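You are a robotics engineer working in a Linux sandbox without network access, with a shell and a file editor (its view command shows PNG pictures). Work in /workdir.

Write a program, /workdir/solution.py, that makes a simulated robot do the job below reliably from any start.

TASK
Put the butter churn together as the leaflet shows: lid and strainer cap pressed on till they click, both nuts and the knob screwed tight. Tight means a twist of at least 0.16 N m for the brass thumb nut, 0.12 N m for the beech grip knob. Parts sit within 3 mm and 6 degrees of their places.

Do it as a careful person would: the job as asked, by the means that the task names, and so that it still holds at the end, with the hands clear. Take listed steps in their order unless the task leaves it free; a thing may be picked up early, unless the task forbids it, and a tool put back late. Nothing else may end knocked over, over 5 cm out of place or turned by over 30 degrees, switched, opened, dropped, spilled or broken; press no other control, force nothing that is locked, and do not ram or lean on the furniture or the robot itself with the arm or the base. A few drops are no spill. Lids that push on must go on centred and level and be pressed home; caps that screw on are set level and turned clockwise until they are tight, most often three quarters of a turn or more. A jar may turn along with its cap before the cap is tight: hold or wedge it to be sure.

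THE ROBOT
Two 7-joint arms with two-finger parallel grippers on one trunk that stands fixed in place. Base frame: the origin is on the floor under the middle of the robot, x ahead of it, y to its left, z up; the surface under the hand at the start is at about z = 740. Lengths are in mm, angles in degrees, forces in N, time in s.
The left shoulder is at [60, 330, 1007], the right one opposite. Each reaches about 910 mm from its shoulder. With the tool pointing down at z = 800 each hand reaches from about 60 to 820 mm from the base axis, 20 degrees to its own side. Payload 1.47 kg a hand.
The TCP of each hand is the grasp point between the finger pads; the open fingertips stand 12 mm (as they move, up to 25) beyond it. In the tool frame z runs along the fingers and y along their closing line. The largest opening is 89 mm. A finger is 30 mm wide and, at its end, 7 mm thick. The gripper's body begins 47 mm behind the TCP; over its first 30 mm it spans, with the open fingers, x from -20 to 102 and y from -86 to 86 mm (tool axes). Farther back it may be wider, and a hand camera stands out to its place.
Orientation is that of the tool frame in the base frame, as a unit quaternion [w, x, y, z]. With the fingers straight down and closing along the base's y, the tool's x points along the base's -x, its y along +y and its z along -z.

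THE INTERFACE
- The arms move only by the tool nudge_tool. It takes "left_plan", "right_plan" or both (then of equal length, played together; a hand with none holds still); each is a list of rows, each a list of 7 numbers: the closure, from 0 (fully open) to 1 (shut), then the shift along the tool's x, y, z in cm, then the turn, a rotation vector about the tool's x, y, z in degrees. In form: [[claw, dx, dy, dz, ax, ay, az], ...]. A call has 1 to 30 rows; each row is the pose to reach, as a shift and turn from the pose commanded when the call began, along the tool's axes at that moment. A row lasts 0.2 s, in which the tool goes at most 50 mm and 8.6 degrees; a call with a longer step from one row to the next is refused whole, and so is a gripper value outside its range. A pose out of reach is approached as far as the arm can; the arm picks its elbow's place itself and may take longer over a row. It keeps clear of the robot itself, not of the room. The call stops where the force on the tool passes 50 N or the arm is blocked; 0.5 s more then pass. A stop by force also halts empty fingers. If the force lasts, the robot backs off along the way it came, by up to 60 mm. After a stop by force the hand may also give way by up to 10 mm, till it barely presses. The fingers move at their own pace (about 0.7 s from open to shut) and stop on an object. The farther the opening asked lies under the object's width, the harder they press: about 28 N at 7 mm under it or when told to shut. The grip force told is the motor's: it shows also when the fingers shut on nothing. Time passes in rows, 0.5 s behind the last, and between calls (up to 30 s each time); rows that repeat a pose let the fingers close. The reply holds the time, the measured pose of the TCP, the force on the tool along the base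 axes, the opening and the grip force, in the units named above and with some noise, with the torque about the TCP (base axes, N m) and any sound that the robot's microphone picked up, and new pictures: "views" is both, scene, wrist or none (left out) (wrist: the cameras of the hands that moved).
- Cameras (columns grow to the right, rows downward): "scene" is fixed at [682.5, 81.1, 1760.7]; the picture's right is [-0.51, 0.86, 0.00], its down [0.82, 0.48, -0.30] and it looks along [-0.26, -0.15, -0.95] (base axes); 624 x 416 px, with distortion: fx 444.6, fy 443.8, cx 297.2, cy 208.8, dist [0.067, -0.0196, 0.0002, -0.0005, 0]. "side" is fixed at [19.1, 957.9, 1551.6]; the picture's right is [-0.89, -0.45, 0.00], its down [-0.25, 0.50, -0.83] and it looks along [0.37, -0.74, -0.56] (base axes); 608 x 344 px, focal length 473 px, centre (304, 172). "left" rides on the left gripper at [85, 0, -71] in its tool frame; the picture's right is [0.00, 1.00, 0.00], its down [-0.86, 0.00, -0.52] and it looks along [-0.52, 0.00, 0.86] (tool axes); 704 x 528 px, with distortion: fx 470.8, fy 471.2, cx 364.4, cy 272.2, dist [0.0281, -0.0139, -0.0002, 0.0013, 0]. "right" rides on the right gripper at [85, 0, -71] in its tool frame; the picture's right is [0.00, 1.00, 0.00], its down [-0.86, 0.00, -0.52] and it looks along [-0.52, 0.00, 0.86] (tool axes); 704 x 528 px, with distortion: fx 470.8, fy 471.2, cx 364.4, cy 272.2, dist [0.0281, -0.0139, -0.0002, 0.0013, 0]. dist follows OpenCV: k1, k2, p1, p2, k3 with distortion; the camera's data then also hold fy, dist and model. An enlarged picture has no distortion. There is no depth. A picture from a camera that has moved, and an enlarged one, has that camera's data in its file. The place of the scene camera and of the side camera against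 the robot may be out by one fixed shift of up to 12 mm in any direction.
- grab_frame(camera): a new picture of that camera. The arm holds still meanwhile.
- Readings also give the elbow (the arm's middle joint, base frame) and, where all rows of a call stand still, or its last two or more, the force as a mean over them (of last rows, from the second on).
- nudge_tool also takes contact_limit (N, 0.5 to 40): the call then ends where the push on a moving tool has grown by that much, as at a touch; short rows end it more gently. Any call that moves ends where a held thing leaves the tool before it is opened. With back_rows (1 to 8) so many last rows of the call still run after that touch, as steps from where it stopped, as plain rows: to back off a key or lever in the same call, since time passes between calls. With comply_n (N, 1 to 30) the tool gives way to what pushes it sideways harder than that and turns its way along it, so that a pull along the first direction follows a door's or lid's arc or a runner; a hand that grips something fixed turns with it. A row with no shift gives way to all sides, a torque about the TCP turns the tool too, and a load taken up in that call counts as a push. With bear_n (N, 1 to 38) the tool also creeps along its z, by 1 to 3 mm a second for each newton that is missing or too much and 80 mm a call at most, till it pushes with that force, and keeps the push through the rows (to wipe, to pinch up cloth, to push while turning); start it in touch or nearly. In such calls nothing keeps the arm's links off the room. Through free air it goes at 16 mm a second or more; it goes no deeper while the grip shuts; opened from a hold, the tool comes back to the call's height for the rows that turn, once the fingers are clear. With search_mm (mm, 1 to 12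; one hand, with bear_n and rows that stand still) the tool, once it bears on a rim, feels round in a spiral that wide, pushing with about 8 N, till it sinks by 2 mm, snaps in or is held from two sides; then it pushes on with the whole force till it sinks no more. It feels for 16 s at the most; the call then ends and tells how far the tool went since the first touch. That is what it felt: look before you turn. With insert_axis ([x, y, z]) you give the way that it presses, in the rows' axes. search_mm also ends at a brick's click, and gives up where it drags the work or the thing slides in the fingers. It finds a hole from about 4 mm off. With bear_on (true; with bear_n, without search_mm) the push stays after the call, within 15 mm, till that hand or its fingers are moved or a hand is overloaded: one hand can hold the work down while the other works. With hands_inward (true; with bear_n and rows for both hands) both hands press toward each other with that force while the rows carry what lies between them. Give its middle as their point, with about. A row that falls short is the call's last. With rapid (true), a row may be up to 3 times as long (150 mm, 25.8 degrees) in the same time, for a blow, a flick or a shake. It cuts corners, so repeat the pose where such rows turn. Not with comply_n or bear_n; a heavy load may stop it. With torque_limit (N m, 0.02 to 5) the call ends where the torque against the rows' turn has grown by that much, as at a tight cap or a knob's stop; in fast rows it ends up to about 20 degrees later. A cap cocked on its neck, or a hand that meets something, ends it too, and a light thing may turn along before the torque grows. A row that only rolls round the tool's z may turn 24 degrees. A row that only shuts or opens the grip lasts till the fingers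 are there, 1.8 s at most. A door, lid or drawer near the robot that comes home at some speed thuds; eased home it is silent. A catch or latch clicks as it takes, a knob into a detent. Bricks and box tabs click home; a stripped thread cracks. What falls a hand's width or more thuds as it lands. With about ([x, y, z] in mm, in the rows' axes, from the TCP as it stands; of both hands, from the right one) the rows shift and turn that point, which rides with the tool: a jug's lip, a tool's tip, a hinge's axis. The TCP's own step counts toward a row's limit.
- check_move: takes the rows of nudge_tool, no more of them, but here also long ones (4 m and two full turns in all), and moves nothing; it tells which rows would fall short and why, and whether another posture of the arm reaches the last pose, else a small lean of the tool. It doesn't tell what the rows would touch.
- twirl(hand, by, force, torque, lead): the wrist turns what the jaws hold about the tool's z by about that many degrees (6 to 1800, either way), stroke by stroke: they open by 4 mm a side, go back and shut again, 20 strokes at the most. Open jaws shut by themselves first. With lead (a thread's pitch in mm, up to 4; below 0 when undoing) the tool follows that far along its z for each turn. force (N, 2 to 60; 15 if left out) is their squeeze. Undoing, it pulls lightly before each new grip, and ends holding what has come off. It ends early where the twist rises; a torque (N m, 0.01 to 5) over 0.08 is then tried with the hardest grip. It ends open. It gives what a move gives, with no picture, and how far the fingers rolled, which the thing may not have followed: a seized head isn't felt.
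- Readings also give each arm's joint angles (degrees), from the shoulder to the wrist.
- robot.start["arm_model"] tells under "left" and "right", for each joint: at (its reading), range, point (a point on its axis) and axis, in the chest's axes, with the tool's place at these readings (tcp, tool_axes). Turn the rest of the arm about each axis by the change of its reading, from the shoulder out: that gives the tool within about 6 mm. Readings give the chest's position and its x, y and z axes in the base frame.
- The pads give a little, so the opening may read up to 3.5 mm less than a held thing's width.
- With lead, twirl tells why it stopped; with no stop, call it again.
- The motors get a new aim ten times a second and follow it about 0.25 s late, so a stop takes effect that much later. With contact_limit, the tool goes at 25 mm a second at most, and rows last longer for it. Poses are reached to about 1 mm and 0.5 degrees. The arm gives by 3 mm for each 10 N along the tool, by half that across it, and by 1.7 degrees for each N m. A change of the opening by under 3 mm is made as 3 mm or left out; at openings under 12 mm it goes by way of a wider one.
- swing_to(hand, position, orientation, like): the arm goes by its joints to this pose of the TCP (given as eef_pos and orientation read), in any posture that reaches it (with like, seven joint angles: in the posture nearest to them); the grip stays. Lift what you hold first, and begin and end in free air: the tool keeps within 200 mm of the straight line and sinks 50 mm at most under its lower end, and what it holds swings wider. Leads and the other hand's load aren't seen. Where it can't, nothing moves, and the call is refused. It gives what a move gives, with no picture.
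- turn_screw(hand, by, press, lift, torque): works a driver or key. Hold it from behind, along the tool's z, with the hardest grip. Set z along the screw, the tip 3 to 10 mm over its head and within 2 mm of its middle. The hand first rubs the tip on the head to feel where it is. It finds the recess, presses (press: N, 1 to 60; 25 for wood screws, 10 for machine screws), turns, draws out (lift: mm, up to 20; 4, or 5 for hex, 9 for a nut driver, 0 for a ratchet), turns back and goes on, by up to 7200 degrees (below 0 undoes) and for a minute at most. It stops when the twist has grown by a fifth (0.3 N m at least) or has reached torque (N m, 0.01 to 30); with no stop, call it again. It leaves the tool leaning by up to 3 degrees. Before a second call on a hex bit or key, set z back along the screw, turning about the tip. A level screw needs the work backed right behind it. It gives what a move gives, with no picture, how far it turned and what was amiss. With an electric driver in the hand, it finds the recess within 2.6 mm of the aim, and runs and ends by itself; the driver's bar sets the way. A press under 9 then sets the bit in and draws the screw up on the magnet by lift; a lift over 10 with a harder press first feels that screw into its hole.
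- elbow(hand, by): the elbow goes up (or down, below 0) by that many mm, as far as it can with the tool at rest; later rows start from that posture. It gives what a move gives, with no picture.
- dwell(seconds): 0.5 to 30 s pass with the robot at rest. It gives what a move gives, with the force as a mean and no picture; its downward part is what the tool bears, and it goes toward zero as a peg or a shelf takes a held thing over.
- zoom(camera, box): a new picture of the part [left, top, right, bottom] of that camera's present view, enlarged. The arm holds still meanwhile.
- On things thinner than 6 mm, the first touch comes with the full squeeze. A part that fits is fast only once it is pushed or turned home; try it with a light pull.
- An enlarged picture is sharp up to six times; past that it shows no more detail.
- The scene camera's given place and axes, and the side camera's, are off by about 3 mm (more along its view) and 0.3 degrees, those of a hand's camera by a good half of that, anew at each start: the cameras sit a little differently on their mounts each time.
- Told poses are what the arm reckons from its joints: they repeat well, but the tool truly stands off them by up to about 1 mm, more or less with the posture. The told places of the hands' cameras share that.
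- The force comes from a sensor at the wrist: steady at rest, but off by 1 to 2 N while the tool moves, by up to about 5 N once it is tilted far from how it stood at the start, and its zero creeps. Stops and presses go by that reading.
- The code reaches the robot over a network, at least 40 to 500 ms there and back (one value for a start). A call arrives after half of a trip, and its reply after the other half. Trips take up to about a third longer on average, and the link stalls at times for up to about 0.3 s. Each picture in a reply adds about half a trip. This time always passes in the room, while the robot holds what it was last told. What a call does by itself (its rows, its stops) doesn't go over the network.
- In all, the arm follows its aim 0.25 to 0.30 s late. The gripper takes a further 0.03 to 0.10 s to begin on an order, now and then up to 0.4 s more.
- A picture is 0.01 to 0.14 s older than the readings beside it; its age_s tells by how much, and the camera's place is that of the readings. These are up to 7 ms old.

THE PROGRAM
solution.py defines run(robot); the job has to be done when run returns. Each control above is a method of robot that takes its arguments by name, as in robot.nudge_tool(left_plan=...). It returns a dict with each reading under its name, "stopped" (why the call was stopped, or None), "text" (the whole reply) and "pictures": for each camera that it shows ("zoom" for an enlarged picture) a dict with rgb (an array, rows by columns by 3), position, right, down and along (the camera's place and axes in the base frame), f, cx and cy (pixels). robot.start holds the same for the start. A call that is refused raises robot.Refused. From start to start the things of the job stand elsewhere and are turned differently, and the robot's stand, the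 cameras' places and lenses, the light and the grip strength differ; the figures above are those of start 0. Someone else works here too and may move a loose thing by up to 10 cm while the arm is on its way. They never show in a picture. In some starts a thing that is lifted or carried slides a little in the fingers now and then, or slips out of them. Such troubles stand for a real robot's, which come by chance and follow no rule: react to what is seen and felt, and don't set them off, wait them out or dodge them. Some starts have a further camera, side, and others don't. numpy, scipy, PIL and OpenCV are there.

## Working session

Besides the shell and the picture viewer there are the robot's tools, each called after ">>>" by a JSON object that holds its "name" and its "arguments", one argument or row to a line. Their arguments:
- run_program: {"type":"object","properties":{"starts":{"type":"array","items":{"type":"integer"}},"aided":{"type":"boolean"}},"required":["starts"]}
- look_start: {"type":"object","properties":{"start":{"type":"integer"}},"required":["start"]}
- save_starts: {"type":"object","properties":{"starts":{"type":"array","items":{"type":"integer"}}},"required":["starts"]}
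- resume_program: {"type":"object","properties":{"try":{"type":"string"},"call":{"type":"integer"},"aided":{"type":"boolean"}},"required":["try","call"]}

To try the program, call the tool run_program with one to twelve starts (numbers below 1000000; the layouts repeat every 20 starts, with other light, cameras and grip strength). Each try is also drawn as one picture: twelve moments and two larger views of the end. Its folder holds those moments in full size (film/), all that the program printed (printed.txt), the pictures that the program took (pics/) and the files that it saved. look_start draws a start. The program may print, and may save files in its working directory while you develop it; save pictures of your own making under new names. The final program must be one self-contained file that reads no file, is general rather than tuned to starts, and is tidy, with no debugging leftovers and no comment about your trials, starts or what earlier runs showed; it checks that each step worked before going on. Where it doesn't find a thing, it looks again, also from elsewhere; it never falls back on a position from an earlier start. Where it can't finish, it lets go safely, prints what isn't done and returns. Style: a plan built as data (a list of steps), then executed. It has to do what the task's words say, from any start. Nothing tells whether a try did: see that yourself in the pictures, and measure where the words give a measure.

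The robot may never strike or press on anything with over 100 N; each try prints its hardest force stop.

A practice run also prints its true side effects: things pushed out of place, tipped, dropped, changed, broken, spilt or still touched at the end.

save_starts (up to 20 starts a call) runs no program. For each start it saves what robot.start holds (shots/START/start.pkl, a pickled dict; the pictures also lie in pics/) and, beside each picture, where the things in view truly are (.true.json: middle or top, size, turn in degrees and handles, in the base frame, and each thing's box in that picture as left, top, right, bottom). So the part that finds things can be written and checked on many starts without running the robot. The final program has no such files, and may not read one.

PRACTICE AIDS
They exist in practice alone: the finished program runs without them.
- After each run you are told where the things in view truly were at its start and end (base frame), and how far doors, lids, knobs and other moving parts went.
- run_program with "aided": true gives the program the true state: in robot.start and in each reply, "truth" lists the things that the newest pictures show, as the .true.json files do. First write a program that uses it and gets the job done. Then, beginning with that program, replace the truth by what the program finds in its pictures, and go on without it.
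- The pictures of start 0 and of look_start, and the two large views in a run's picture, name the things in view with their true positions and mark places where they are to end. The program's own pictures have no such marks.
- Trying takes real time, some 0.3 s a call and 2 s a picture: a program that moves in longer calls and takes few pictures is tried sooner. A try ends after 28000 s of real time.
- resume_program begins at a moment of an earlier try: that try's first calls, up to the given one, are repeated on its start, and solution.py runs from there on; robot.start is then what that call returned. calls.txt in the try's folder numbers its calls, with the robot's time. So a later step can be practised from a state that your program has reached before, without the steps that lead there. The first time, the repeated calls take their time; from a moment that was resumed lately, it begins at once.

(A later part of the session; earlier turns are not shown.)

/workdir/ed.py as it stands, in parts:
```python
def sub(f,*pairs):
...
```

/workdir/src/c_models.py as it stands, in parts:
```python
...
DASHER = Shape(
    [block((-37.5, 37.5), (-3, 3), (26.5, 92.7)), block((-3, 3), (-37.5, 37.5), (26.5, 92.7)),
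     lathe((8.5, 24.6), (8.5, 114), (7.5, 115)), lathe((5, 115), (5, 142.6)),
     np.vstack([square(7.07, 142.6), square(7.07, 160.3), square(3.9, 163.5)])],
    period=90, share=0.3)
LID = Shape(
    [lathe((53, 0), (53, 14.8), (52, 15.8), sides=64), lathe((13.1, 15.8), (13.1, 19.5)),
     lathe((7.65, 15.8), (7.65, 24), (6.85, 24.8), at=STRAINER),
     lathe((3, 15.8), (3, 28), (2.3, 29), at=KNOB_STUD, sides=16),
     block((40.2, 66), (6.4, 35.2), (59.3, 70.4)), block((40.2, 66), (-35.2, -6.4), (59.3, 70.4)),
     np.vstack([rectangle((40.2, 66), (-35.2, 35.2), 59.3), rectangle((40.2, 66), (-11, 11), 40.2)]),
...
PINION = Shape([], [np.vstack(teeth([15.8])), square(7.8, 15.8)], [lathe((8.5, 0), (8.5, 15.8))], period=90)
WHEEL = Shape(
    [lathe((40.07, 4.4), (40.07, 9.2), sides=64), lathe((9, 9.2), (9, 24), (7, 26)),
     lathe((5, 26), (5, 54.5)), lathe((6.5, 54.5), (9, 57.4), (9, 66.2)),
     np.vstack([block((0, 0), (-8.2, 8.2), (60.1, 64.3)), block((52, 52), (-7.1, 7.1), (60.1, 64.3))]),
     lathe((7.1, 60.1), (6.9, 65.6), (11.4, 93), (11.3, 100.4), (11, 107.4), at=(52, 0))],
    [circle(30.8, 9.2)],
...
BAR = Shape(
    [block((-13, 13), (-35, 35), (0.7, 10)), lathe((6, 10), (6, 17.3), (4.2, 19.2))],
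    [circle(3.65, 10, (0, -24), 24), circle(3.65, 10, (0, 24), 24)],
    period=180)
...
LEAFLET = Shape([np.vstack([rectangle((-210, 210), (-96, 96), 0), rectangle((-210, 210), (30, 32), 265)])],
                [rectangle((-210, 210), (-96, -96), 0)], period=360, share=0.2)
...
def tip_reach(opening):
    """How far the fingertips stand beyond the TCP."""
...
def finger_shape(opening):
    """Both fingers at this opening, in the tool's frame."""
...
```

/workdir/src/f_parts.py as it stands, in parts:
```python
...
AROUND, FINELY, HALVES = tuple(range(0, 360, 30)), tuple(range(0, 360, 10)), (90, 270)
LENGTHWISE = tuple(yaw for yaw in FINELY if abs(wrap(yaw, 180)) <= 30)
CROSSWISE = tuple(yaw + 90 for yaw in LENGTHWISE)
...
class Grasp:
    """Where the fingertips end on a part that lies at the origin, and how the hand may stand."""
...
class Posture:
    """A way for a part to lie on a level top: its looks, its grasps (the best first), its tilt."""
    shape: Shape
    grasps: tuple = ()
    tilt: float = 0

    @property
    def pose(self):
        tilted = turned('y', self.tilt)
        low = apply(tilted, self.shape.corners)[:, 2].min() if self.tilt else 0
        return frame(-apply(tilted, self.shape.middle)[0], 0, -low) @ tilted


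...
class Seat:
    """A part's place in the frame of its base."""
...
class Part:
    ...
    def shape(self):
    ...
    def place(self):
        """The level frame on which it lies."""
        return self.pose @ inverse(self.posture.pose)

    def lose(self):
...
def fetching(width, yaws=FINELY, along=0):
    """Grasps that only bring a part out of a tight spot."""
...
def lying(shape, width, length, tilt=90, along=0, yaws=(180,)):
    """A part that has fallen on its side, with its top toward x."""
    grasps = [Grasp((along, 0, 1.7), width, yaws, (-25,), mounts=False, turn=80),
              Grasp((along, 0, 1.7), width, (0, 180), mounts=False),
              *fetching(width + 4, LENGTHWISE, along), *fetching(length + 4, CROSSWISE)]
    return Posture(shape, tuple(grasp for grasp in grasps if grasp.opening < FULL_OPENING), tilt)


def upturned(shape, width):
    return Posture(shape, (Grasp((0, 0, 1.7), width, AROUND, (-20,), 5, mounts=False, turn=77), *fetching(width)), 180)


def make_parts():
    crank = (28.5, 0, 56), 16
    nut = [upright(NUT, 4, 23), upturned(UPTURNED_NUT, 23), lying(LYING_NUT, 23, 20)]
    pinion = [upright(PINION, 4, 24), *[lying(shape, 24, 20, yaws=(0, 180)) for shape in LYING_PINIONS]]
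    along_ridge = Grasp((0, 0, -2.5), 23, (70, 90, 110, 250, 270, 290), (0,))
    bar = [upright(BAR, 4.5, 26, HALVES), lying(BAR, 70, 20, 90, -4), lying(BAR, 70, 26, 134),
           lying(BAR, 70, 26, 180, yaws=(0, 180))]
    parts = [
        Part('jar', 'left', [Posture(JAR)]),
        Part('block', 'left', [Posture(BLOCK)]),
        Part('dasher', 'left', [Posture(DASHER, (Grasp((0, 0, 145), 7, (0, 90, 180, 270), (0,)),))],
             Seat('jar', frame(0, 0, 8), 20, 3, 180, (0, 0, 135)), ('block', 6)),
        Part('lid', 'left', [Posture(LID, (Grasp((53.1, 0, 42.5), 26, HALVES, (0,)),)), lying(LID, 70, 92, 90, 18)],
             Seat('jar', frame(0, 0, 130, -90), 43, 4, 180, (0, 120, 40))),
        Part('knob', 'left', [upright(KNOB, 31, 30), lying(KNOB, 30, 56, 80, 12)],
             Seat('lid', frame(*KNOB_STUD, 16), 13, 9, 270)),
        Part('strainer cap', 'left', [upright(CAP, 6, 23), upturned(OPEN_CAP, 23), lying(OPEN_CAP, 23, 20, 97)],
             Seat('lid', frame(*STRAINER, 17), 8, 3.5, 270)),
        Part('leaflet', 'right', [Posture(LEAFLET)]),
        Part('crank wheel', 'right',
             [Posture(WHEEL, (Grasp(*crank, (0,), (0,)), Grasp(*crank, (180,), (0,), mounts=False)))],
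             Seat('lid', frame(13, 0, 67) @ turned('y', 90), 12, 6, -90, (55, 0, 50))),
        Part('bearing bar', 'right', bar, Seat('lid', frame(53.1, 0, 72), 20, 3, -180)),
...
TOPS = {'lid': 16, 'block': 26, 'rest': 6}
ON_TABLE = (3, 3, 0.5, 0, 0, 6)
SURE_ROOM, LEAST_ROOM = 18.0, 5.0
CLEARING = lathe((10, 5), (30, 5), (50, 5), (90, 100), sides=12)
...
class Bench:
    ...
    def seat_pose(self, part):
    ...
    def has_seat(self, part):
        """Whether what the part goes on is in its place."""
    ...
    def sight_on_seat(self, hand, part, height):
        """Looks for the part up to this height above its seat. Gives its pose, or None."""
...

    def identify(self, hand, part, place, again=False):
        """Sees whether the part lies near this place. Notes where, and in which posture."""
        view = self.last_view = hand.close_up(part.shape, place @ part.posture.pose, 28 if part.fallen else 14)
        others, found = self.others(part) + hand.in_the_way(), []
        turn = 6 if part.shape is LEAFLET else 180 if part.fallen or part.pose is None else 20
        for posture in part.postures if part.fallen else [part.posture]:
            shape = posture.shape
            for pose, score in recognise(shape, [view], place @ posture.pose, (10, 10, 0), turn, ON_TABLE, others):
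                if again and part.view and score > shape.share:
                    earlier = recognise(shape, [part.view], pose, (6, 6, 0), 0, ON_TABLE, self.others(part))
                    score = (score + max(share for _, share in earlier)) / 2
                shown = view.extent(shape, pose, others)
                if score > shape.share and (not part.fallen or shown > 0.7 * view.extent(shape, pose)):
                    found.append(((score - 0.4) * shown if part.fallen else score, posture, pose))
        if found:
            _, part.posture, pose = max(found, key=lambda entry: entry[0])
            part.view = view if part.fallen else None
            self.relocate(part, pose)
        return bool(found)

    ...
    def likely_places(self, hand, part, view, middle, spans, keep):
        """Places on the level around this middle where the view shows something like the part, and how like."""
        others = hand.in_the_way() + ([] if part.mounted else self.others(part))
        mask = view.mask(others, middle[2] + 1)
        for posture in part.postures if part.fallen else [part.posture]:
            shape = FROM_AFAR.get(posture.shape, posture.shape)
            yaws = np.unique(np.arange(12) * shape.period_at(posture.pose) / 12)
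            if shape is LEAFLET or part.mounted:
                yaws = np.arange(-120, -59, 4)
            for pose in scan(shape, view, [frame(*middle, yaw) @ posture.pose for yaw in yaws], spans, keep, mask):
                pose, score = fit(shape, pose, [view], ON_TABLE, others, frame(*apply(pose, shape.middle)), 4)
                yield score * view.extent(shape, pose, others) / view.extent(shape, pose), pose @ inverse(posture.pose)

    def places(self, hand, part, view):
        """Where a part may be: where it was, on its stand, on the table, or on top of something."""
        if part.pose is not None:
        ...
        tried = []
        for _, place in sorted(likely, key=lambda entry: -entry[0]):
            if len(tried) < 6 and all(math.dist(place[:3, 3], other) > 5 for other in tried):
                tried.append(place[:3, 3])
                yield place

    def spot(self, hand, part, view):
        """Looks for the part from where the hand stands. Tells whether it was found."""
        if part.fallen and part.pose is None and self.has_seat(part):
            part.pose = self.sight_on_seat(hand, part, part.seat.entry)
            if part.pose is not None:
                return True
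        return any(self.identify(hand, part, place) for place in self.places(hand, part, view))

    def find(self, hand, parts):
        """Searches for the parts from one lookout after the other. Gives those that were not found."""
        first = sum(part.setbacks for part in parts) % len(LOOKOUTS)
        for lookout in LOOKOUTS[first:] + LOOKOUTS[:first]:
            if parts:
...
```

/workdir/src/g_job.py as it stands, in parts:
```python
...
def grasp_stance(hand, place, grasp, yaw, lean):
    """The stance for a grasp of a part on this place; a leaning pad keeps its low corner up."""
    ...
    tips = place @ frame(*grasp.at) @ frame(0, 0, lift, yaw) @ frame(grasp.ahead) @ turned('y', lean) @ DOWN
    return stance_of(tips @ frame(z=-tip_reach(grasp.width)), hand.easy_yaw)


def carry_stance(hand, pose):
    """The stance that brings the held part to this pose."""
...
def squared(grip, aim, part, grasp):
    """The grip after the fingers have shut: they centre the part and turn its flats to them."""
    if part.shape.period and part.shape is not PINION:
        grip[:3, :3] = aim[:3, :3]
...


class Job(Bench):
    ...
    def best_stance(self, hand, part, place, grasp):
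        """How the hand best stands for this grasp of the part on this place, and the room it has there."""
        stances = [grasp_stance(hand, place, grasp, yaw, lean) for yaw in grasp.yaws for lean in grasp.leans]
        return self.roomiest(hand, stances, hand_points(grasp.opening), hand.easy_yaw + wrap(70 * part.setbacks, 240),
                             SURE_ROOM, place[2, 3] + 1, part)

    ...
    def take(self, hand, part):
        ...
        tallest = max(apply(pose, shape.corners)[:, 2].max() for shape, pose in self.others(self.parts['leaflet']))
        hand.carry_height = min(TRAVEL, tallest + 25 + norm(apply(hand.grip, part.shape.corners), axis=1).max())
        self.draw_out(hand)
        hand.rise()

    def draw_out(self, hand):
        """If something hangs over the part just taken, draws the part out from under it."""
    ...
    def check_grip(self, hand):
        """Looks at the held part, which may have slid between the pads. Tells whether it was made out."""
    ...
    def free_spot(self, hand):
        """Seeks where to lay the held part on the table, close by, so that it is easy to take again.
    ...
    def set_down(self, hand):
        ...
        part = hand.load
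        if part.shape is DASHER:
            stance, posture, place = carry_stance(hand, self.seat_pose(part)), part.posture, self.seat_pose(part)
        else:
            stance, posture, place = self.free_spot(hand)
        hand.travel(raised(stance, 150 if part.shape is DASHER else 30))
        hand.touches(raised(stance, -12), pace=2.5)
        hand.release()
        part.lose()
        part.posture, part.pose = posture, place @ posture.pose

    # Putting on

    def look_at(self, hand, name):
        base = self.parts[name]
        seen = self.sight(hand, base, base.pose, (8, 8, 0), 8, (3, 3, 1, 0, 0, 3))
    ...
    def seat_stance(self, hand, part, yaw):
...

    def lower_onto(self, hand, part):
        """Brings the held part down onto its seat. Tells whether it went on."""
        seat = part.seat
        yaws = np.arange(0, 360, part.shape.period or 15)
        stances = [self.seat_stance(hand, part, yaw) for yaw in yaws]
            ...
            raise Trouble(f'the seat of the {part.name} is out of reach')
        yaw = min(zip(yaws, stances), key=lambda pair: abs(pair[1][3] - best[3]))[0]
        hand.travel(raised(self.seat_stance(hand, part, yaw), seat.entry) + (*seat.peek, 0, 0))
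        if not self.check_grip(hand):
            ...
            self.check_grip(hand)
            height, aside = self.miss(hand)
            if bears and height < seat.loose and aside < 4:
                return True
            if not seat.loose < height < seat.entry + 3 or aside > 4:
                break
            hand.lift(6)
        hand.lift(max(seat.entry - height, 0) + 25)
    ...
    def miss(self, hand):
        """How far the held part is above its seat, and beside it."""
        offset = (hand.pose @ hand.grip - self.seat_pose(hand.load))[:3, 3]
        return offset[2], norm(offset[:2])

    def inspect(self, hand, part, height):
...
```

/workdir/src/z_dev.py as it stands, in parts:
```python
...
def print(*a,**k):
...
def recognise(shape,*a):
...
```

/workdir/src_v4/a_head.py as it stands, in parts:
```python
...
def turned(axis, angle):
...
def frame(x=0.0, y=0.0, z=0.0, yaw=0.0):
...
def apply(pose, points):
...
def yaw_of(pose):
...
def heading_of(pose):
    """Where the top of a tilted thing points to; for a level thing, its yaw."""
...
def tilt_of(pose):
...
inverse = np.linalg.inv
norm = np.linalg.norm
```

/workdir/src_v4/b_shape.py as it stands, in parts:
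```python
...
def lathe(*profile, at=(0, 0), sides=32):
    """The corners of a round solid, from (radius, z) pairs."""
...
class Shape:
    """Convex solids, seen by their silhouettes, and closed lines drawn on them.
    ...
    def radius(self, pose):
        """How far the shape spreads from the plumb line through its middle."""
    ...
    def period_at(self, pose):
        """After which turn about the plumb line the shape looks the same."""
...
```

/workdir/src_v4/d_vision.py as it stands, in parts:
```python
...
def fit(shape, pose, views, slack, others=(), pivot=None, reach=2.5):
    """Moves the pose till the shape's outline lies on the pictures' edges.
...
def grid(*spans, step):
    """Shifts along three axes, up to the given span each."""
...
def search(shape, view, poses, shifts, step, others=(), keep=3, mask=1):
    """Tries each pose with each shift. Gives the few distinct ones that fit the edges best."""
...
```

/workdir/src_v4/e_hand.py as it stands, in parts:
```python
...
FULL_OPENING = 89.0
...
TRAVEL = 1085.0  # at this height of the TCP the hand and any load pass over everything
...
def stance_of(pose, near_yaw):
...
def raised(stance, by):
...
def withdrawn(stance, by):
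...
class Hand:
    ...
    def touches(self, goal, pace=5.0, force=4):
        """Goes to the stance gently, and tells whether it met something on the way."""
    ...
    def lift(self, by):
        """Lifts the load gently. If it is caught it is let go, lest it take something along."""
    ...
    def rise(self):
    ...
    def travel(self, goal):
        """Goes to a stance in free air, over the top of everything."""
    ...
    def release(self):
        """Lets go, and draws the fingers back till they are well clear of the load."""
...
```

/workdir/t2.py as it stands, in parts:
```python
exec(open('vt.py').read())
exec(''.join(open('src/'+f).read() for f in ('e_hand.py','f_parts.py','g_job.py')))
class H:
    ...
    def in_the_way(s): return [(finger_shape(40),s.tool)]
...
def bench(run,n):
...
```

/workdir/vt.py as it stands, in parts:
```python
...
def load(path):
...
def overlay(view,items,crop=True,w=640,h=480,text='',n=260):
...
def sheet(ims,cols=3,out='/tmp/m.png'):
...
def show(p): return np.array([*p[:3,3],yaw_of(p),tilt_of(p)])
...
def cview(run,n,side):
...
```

View /tmp/m.png

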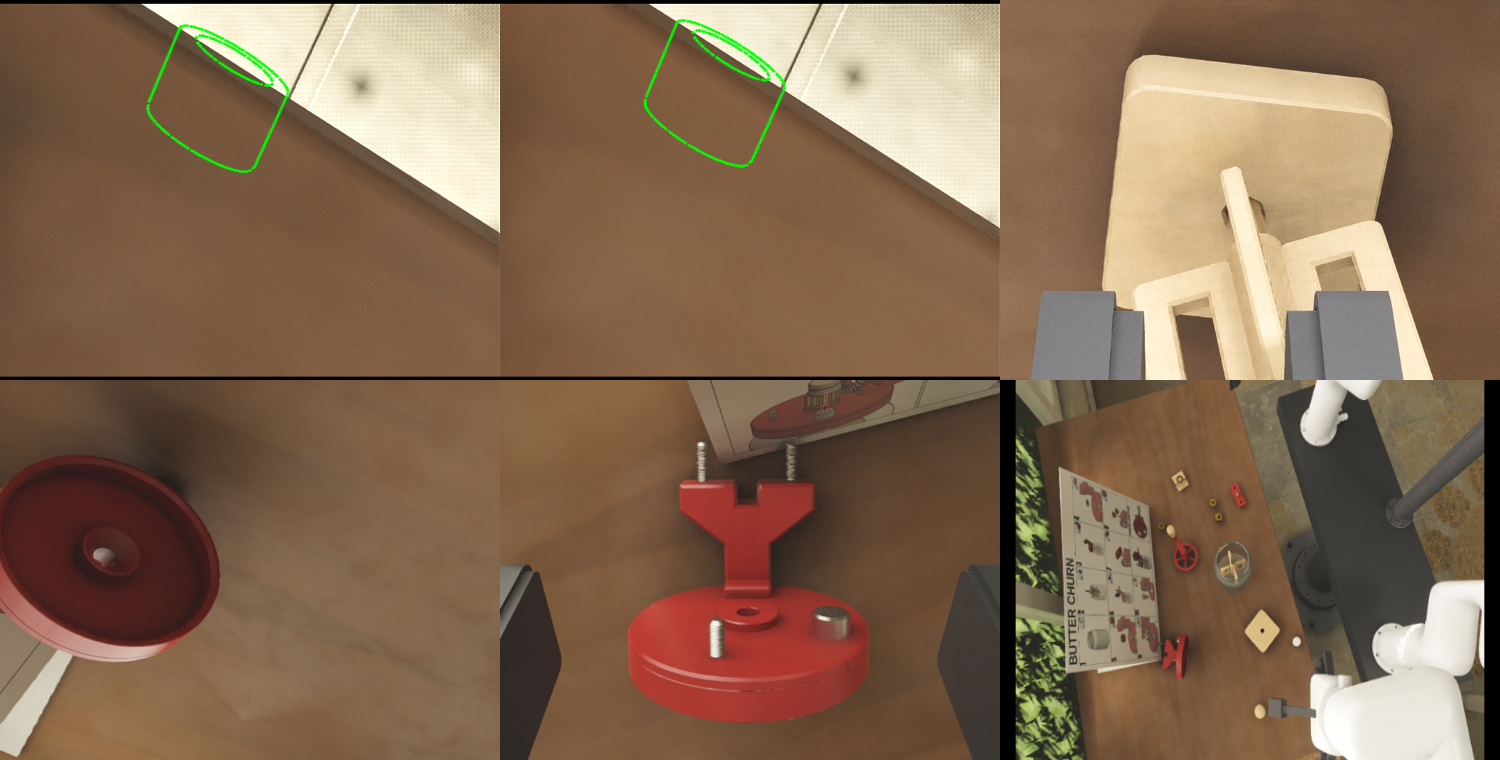

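```bash
cd /workdir
cat > /tmp/t14.py <<'E'
__name__='x'; exec(open('t2.py').read())
def stable(shape,com,n=4000):
    P=shape.corners-com; out={}
    rng=np.random.default_rng(0); D=rng.normal(size=(n,3)); D/=norm(D,axis=1)[:,None]
    step=0.03
    for it in range(260):
        T=D[:,None]+step*rng.normal(size=(n,6,3))*(0.985**it); T=np.concatenate([D[:,None],T],1); T/=norm(T,axis=2)[...,None]
        V=P[ConvexHull(P).vertices]; h=(T@V.T).max(2); D=T[np.arange(n),h.argmin(1)]
    for d in D:
        u=-d; tilt=math.degrees(math.acos(u[2])); spin=math.degrees(math.atan2(u[1],-u[0])) if 3<tilt<177 else 0
        k=(round(tilt/4)*4,round(spin/8)*8); out.setdefault(k,[]).append((tilt,spin,(P@d).max()))
    for k,v in sorted(out.items(),key=lambda kv:-len(kv[1]))[:7]: print('   %.2f'%(len(v)/n),np.mean(v,0))
for com in ((33,0,42),(28,0,35)):
    print('lid',com); stable(LID,np.array(com),600)
for z in (70,85,100):
    print('dasher',z); stable(Shape([*DASHER.pieces,lathe((4.5,0),(4.5,24))]),np.array((0,0,z)),300)
print('wheel'); stable(WHEEL,np.array((9,0,28)),600)
# free fit of the lid on its side
vs=[cview('043_start11',c,'left') for c in (88,135)]; v=vs[1][0]; best=[]
for tilt in range(70,125,8):
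  for spin in range(-120,121,15):
    T=turned('y',tilt)@turned('z',spin); m=apply(T,LID.middle); low=apply(T,LID.corners)[:,2].min()
    poses=[frame(640,30,740,h)@frame(-m[0],-m[1],-low)@T for h in range(90,190,10)]
    for p in search(LID,v,poses,grid(50,50,0,step=4),4,keep=1):
        best.append((*fit(LID,p,[vs[0][0],v],(4,4,2,4,4,4),pivot=frame(*apply(p,LID.middle)),reach=6)[::-1],))
best.sort(key=lambda b:-b[0])
for s,p in best[:3]: print(round(s,2),Rotation.from_matrix(p[:3,:3]).as_euler('ZYZ',degrees=True),apply(p,LID.middle),apply(p,LID.corners)[:,2].min())
E
time python3 /tmp/t14.py
```

```text
lid (33, 0, 42)
   0.25 [72.12  0.01 31.96]
   0.19 [144.2  179.78  29.97]
   0.14 [ 0.  0. 42.]
   0.10 [ 144.23 -179.77   29.99]
   0.07 [89.99  0.   33.  ]
   0.06 [107.79 -90.    42.19]
   0.05 [107.79  90.01  42.19]
lid (28, 0, 35)
   0.26 [72.11  0.01 34.57]
   0.21 [144.21 179.83  32.72]
   0.20 [ 0.  0. 35.]
   0.07 [ 144.23 -179.78   32.75]
   0.05 [107.78 -90.    44.33]
   0.04 [107.79  90.    44.33]
   0.02 [ 90.   -72.92  44.81]
dasher 70
   0.17 [  90.   -135.     28.64]
   0.17 [ 90.   135.    28.64]
   0.13 [90.   45.   28.64]
   0.12 [ 90.   -45.    28.64]
   0.10 [ 90.   -45.    28.64]
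   0.08 [  90.   -135.     28.64]
   0.08 [ 90.   135.    28.64]
dasher 85
   0.16 [ 90.   135.    28.64]
   0.15 [  90.   -135.     28.64]
   0.12 [ 90.   -45.    28.64]
   0.10 [90.   45.   28.64]
   0.08 [109.26  45.    29.58]
   0.07 [109.26 135.    29.58]
   0.07 [ 109.26 -135.     29.58]
dasher 100
   0.23 [ 109.27 -135.     24.62]
   0.23 [109.27 135.    24.63]
   0.21 [109.27 -45.    24.62]
   0.19 [109.27  45.    24.62]
   0.04 [116.66  90.01  30.24]
   0.03 [ 116.66 -179.99   30.24]
   0.03 [116.66 -90.01  30.24]
wheel
   0.27 [ 0.   0.  23.6]
   0.20 [ 118.62 -118.11   29.91]
   0.20 [118.63 118.17  29.92]
   0.01 [ 92.81 -62.18  34.92]
   0.01 [116.17 111.73  30.65]
   0.01 [ 89.18 -54.86  35.23]
   0.01 [ 116.68 -113.     30.51]
0.21 [178.62 119.23 -16.87] [641.59 -13.83 815.51] 739.4908157828097
0.21 [178.61 119.32 -45.25] [642.41   0.85 814.78] 740.452061683425
0.21 [129.33  96.29 -28.2 ] [608.42  53.71 816.28] 739.2387116934964
real	0m9.497s
user	0m16.420s
sys	0m0.128s
```

```bash
cd /workdir; cat > /tmp/t15.py <<'E'
__name__='x'; exec(open('t2.py').read())
vs=[cview('043_start11',c,'left') for c in (88,135)]; ims=[]
for v,t in vs:
  best=[]
  for tilt,spin in ((107.8,90),(107.8,-90),(144.2,180),(72.1,0),(90,0),(90,73),(90,-73)):
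    T=turned('y',tilt)@turned('z',spin); m=apply(T,LID.middle); low=apply(T,LID.corners)[:,2].min()
    g=frame(640,30,740)@frame(-m[0],-m[1],-low)@T
    p,s=max(recognise(LID,[v],g,(50,50,0),180,(4,4,1,2,2,6),[(finger_shape(40),t)]),key=lambda f:f[1]); best.append((s,tilt,spin,p))
  best.sort(key=lambda b:-b[0]); print([(round(b[0],2),b[1],b[2]) for b in best]); p=best[0][3]; print(Rotation.from_matrix(p[:3,:3]).as_euler('ZYZ',degrees=True),apply(p,LID.middle))
  ims.append(overlay(v,[(LID,p)],crop=False,w=500,h=380))
sheet(ims,2)
E
python3 /tmp/t15.py
```

```text
[(0.5, 144.2, 180), (0.34, 90, 0), (0.3, 90, 73), (0.25, 90, -73), (0.24, 107.8, 90), (0.24, 107.8, -90), (0.2, 72.1, 0)]
[116.61 144.46 179.62] [648.    30.41 747.74]
[(0.78, 144.2, 180), (0.38, 90, 0), (0.37, 90, -73), (0.31, 107.8, 90), (0.29, 90, 73), (0.24, 107.8, -90), (0.19, 72.1, 0)]
[ 116.43  144.83 -179.89] [647.42  30.77 747.55]
```

View /tmp/m.png

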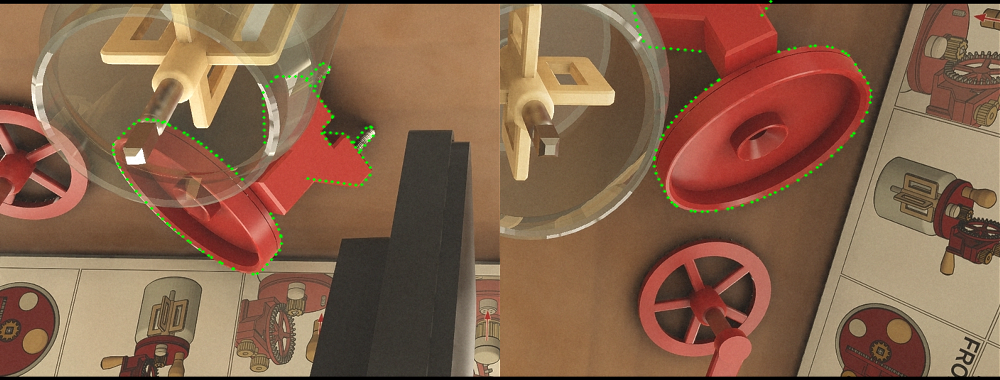

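```bash
cd /workdir
cat > /tmp/e3.py <<'E'
from ed import *
sub('f_parts.py',
'''    """A way for a part to lie on a level top: its looks, its grasps (the best first), its tilt."""
    shape: Shape
    grasps: tuple = ()
    tilt: float = 0

    @property
    def pose(self):
        tilted = turned('y', self.tilt)
''','''    """A way for a part to lie on a level top: its looks, its grasps (the best first), its tilt toward x."""
    shape: Shape
    grasps: tuple = ()
    tilt: float = 0
    spin: float = 0  # about its own axis

    @property
    def pose(self):
        tilted = turned('y', self.tilt) @ turned('z', self.spin)
''',
'''    grasps = [Grasp((along, 0, 1.7), width, yaws, (-25,), mounts=False, turn=80),
              Grasp((along, 0, 1.7), width, (0, 180), mounts=False),
              *fetching(width + 4, LENGTHWISE, along), *fetching(length + 4, CROSSWISE)]
    return Posture(shape, tuple(grasp for grasp in grasps if grasp.opening < FULL_OPENING), tilt)
''','''    grasps = [Grasp((along, 0, 1.7), width, yaws, (-25,), mounts=False, turn=80),
              Grasp((along, 0, 1.7), width, (0, 180), mounts=False),
              *fetching(width + 4, LENGTHWISE, along), *fetching(length + 4, CROSSWISE)]
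    return Posture(shape, tuple(grasps), tilt)


def toppled_lid(tilt, spin, turn):
    """The lid is turned back by the ends of its bracket; one that stands on edge is fetched by its rim."""
    ends, rim = apply(Posture(LID, (), tilt, spin).pose, [(53, 0, 64), (-40, 0, 8)])
    ends = ends[0], 0, max(ends[2] - 13, 1.7)
    grasps = [Grasp(ends, 70, (180,), (-30,), mounts=False, turn=turn),
              Grasp(ends, 70, (180,), (0, -15), mounts=False), Grasp(ends, 70, (0,), (45,), mounts=False)]
    if tilt <= 90:
        grasps.append(Grasp(tuple(rim), 16, HALVES, (0,), mounts=False))
    return Posture(LID, tuple(grasps), tilt, spin)


def toppled_dasher(tilt):
    """The dasher lies on two of its paddles, and is taken by its shaft."""
    x, _, z = apply(Posture(DASHER, (), tilt, 45).pose, (0, 0, 137))
    grasps = [Grasp((x, 0, max(z - 12, 1.7)), 10, (180,), (lean,), mounts=False) for lean in (-30, -15, 0)]
    return Posture(DASHER, tuple(grasps), tilt, 45)
''',
'''    crank = (28.5, 0, 56), 16
''','''    dasher = [Posture(DASHER, (Grasp((0, 0, 123), 10, FINELY, (0,)),)), toppled_dasher(90), toppled_dasher(109.3)]
    lid = [Posture(LID, (Grasp((53.1, 0, 42.5), 26, HALVES, (0,)),)),
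           toppled_lid(72, 0, 72), toppled_lid(90, 0, 90), toppled_lid(144.2, 180, 120)]
    crank = (28.5, 0, 56), 16
''',
'''        Part('dasher', 'left', [Posture(DASHER, (Grasp((0, 0, 145), 7, (0, 90, 180, 270), (0,)),))],
             Seat('jar', frame(0, 0, 8), 20, 3, 180, (0, 0, 135)), ('block', 6)),
        Part('lid', 'left', [Posture(LID, (Grasp((53.1, 0, 42.5), 26, HALVES, (0,)),)), lying(LID, 70, 92, 90, 18)],
             Seat('jar', frame(0, 0, 130, -90), 43, 4, 180, (0, 120, 40))),
''','''        Part('dasher', 'left', dasher, Seat('jar', frame(0, 0, 8), 20, 3, 180, (0, 0, 135)), ('block', 6)),
        Part('lid', 'left', lid, Seat('jar', frame(0, 0, 130, -90), 43, 4, 180, (0, 120, 40))),
''',
'''ON_TABLE = (3, 3, 0.5, 0, 0, 6)
''','''TABLE_EDGE = 305.0  # where the table begins, along x
ON_TABLE, LEANING = (3, 3, 0.5, 0, 0, 6), (3, 3, 3, 3, 3, 6)
''',
'''        """The level frame on which it lies."""''','''        """The frame on which it lies."""''',
'''    def identify(self, hand, part, place, again=False):
''','''    def sight_leaning(self, hand, part, foot):
        """Looks for a tall part that stands or leans with its foot near this point. Gives its pose, or None."""
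        view = hand.close_up(part.shape, frame(*foot), 45)
        others = self.others(part) + hand.in_the_way()
        poses = [frame(*foot, heading) @ turned('y', tilt) @ frame(yaw=spin - heading)
                 for tilt in range(0, 25, 6) for heading in range(0, 360, 18 if tilt else 360)
                 for spin in range(0, 90, 10)]
        guesses = search(part.shape, view, poses, grid(15, 15, 15, step=3), 3, others, keep=6)
        fits = [fit(part.shape, guess, [view], LEANING, others, frame(*apply(guess, part.shape.middle)), 5)
                for guess in guesses]
        return best_fit(part.shape, [(pose, score - 0.1) for pose, score in fits])

    def identify(self, hand, part, place, again=False):
''',
'''        turn = 6 if part.shape is LEAFLET else 180 if part.fallen or part.pose is None else 20
''','''        turn = 6 if part.shape is LEAFLET else 180 if part.fallen or part.pose is None else 20
        slack = LEANING if part.fallen and part.shape is DASHER else ON_TABLE
''',
"recognise(shape, [view], place @ posture.pose, (10, 10, 0), turn, ON_TABLE, others)","recognise(shape, [view], place @ posture.pose, (10, 10, 0), turn, slack, others)",
"(6, 6, 0), 0, ON_TABLE, self.others(part))","(6, 6, 0), 0, slack, self.others(part))",
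'''            yaws = np.unique(np.arange(12) * shape.period_at(posture.pose) / 12)
''','''            count = 36 if posture.tilt and shape in (DASHER, LID) else 12
            yaws = np.unique(np.arange(count) * shape.period_at(posture.pose) / count)
''',
'''            if len(tried) < 6 and all(math.dist(place[:3, 3], other) > 5 for other in tried):
''','''            if len(tried) < 6 and place[0, 3] > TABLE_EDGE and all(norm(place[:3, 3] - at) > 5 for at in tried):
''',
'''        if part.fallen and part.pose is None and self.has_seat(part):
            part.pose = self.sight_on_seat(hand, part, part.seat.entry)
            if part.pose is not None:
                return True
        return any(''','''        if part.fallen and part.pose is None and self.has_seat(part):
            if part.shape is DASHER:
                stands = (self.parts[name].pose for name in ('block', 'jar'))
                poses = (self.sight_leaning(hand, part, apply(at, (0, 0, 15))) for at in stands if at is not None)
                part.pose = next((pose for pose in poses if pose is not None), None)
            else:
                part.pose = self.sight_on_seat(hand, part, part.seat.entry)
            if part.pose is not None:
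                return True
        return any(''',
)
sub('g_job.py',
'''    return stance_of(tips @ frame(z=-tip_reach(grasp.width)), hand.easy_yaw)
''','''    return withdrawn(stance_of(tips, hand.easy_yaw), tip_reach(grasp.width))
''',
"    if part.shape.period and part.shape is not PINION:","    if part.shape in (LID, WHEEL, BAR):",
'''        stances = [grasp_stance(hand, place, grasp, yaw, lean) for yaw in grasp.yaws for lean in grasp.leans]
''','''        level = [yaw for yaw in grasp.yaws if abs((place @ frame(yaw=yaw))[2, 1]) < 0.07]
        stances = [grasp_stance(hand, place, grasp, yaw, lean) for yaw in level for lean in grasp.leans]
''',
'''        hand.carry_height = min(TRAVEL, tallest + 25 + norm(apply(hand.grip, part.shape.corners), axis=1).max())
        self.draw_out(hand)
        hand.rise()
''','''        swing = norm(apply(hand.grip, part.shape.corners)[:, ::2], axis=1).max()
        hand.carry_height = min(TRAVEL, tallest + 25 + max(swing, 30))
        if part.shape is DASHER and part.fallen and grasp.mounts:
            self.straighten(hand)
        self.draw_out(hand)
        hand.rise()

    def straighten(self, hand):
        """Sets the dasher upright where it leaned, in a jar in the middle, so that it comes out freely."""
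        pose, seat = hand.pose @ hand.grip, self.seat_pose(hand.load)
        foot = pose[:3, 3]
        if math.dist(foot[:2], seat[:2, 3]) < 45:
            hand.lift(max(seat[2, 3] + hand.load.seat.entry + 2 - foot[2], 2))
            foot = *seat[:2, 3], (hand.pose @ hand.grip)[2, 3]
        hand.touches(carry_stance(hand, frame(*foot, yaw_of(pose))), pace=3, force=9)
''',
'''        if part.shape is DASHER:
            stance, posture, place = carry_stance(hand, self.seat_pose(part)), part.posture, self.seat_pose(part)
        else:
            stance, posture, place = self.free_spot(hand)
        hand.travel(raised(stance, 150 if part.shape is DASHER else 30))
        hand.touches(raised(stance, -12), pace=2.5)
        hand.release()
        part.lose()
        part.posture, part.pose = posture, place @ posture.pose
''','''        if part.shape is DASHER:
            yaw = self.seat_yaw(hand, part)
            hand.travel(raised(self.seat_stance(hand, part, yaw), 155))
            self.check_grip(hand)
            stance, posture, place = self.seat_stance(hand, part, yaw), None, None
        else:
            stance, posture, place = self.free_spot(hand)
        hand.travel(raised(stance, 30 if posture else 150))
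        hand.touches(raised(stance, -12), pace=2.5)
        hand.release()
        part.lose()
        if posture:
            part.posture, part.pose = posture, place @ posture.pose
''',
'''    def lower_onto(self, hand, part):
        """Brings the held part down onto its seat. Tells whether it went on."""
        seat = part.seat
        yaws =''','''    def seat_yaw(self, hand, part):
        """Of the turns in which the held part fits its seat, the one that leaves the hand best placed."""
        seat = part.seat
        yaws =''',
'''        yaw = min(zip(yaws, stances), key=lambda pair: abs(pair[1][3] - best[3]))[0]
''','''        return min(zip(yaws, stances), key=lambda pair: abs(pair[1][3] - best[3]))[0]

    def lower_onto(self, hand, part):
        """Brings the held part down onto its seat. Tells whether it went on."""
        seat, yaw = part.seat, self.seat_yaw(hand, part)
''',
'''            height, aside = self.miss(hand)
            if bears and height < seat.loose and aside < 4:
                return True
            if not seat.loose < height < seat.entry + 3 or aside > 4:
                break
''','''            height, aside, askew = self.miss(hand)
            if aside > 4 or askew > 9:
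                break
            if bears and height < seat.loose:
                return True
            if not seat.loose < height < seat.entry + 3:
                break
''',
'''        """How far the held part is above its seat, and beside it."""
        offset = (hand.pose @ hand.grip - self.seat_pose(hand.load))[:3, 3]
        return offset[2], norm(offset[:2])
''','''        """How far the held part is above its seat, beside it, and tilted against it."""
        pose, seat = hand.pose @ hand.grip, self.seat_pose(hand.load)
        offset = (pose - seat)[:3, 3]
        return offset[2], norm(offset[:2]), tilt_of(inverse(seat) @ pose)
''')
E
python3 /tmp/e3.py; ./build.sh dev; awk 'length>120' src/[a-y]*.py
cat > /tmp/t16.py <<'E'
__name__='x'; exec(open('t2.py').read())
class HH(H):
    def close_up(s,*a): return s.v
import re
run='048_start103'; ims=[]
L=[l for l in open(f'runs/{run}/log.txt') if re.search(r'none +dasher',l)]
cs=[int(l.split()[0]) for l in L if math.dist([float(x) for x in re.search(r'\[([^\]]*)\]',l).group(1).split()][:2],(392,186))<5][:6]
for c in cs:
    b=bench(run,c); part=b.parts['dasher']; part.lose(); v,t=cview(run,c,'left'); h=HH(t,'left'); h.v=v; t0=time.time()
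    _bf=best_fit
    def best_fit(s,f): print('   ',np.array([x[1] for x in f])); return _bf(s,f)
    p=b.sight_leaning(h,part,apply(b.parts['block'].pose,(0,0,15))); best_fit=_bf
    print(c,show(t),None if p is None else (show(p),heading_of(p@turned('y',0)),apply(p,DASHER.middle)),round(time.time()-t0,1))
    if p is not None: ims.append(overlay(v,[(DASHER,p)],crop=False,w=400,h=300))
sheet(ims,3)
E
python3 /tmp/t16.py
```

```text
    [0.33 0.3  0.31 0.25 0.29 0.3 ]
63 [ 600.35  199.11 1130.44   -0.01  179.89] (array([391.71, 187.23, 756.06,  13.16,  12.36]), 13.1589784357704, array([377.41, 173.05, 847.93])) 4.1
    [ 0.05  0.07  0.07  0.05 -0.06  0.03]
74 [ 519.72  299.23 1129.7   -89.95  179.71] None 3.7
    [0.6  0.44 0.6  0.36 0.39 0.6 ]
85 [ 329.53  339.03 1129.54 -150.24  179.96] (array([393.97, 185.54, 753.58,  13.27,  11.74]), 13.266908008872461, array([381.85, 170.75, 845.66])) 3.8
    [0.61 0.53 0.41 0.41 0.61 0.27]
96 [ 419.75   20.   1130.71  179.75  179.71] (array([392.14, 186.88, 760.02,  13.37,  11.57]), 13.374963304520294, array([379.54, 172.84, 852.16])) 3.6
    [-0.03 -0.04 -0.03 -0.03 -0.06 -0.08]
108 [ 479.06   60.97 1129.94   90.    179.7 ] None 3.2
    [0.48 0.39 0.53 0.26 0.25 0.23]
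120 [ 390.39  189.47 1129.93  179.88  179.74] (array([392.23, 187.21, 758.56,  13.35,  11.62]), 13.352148347909695, array([379.63, 173.07, 850.68])) 3.2
```

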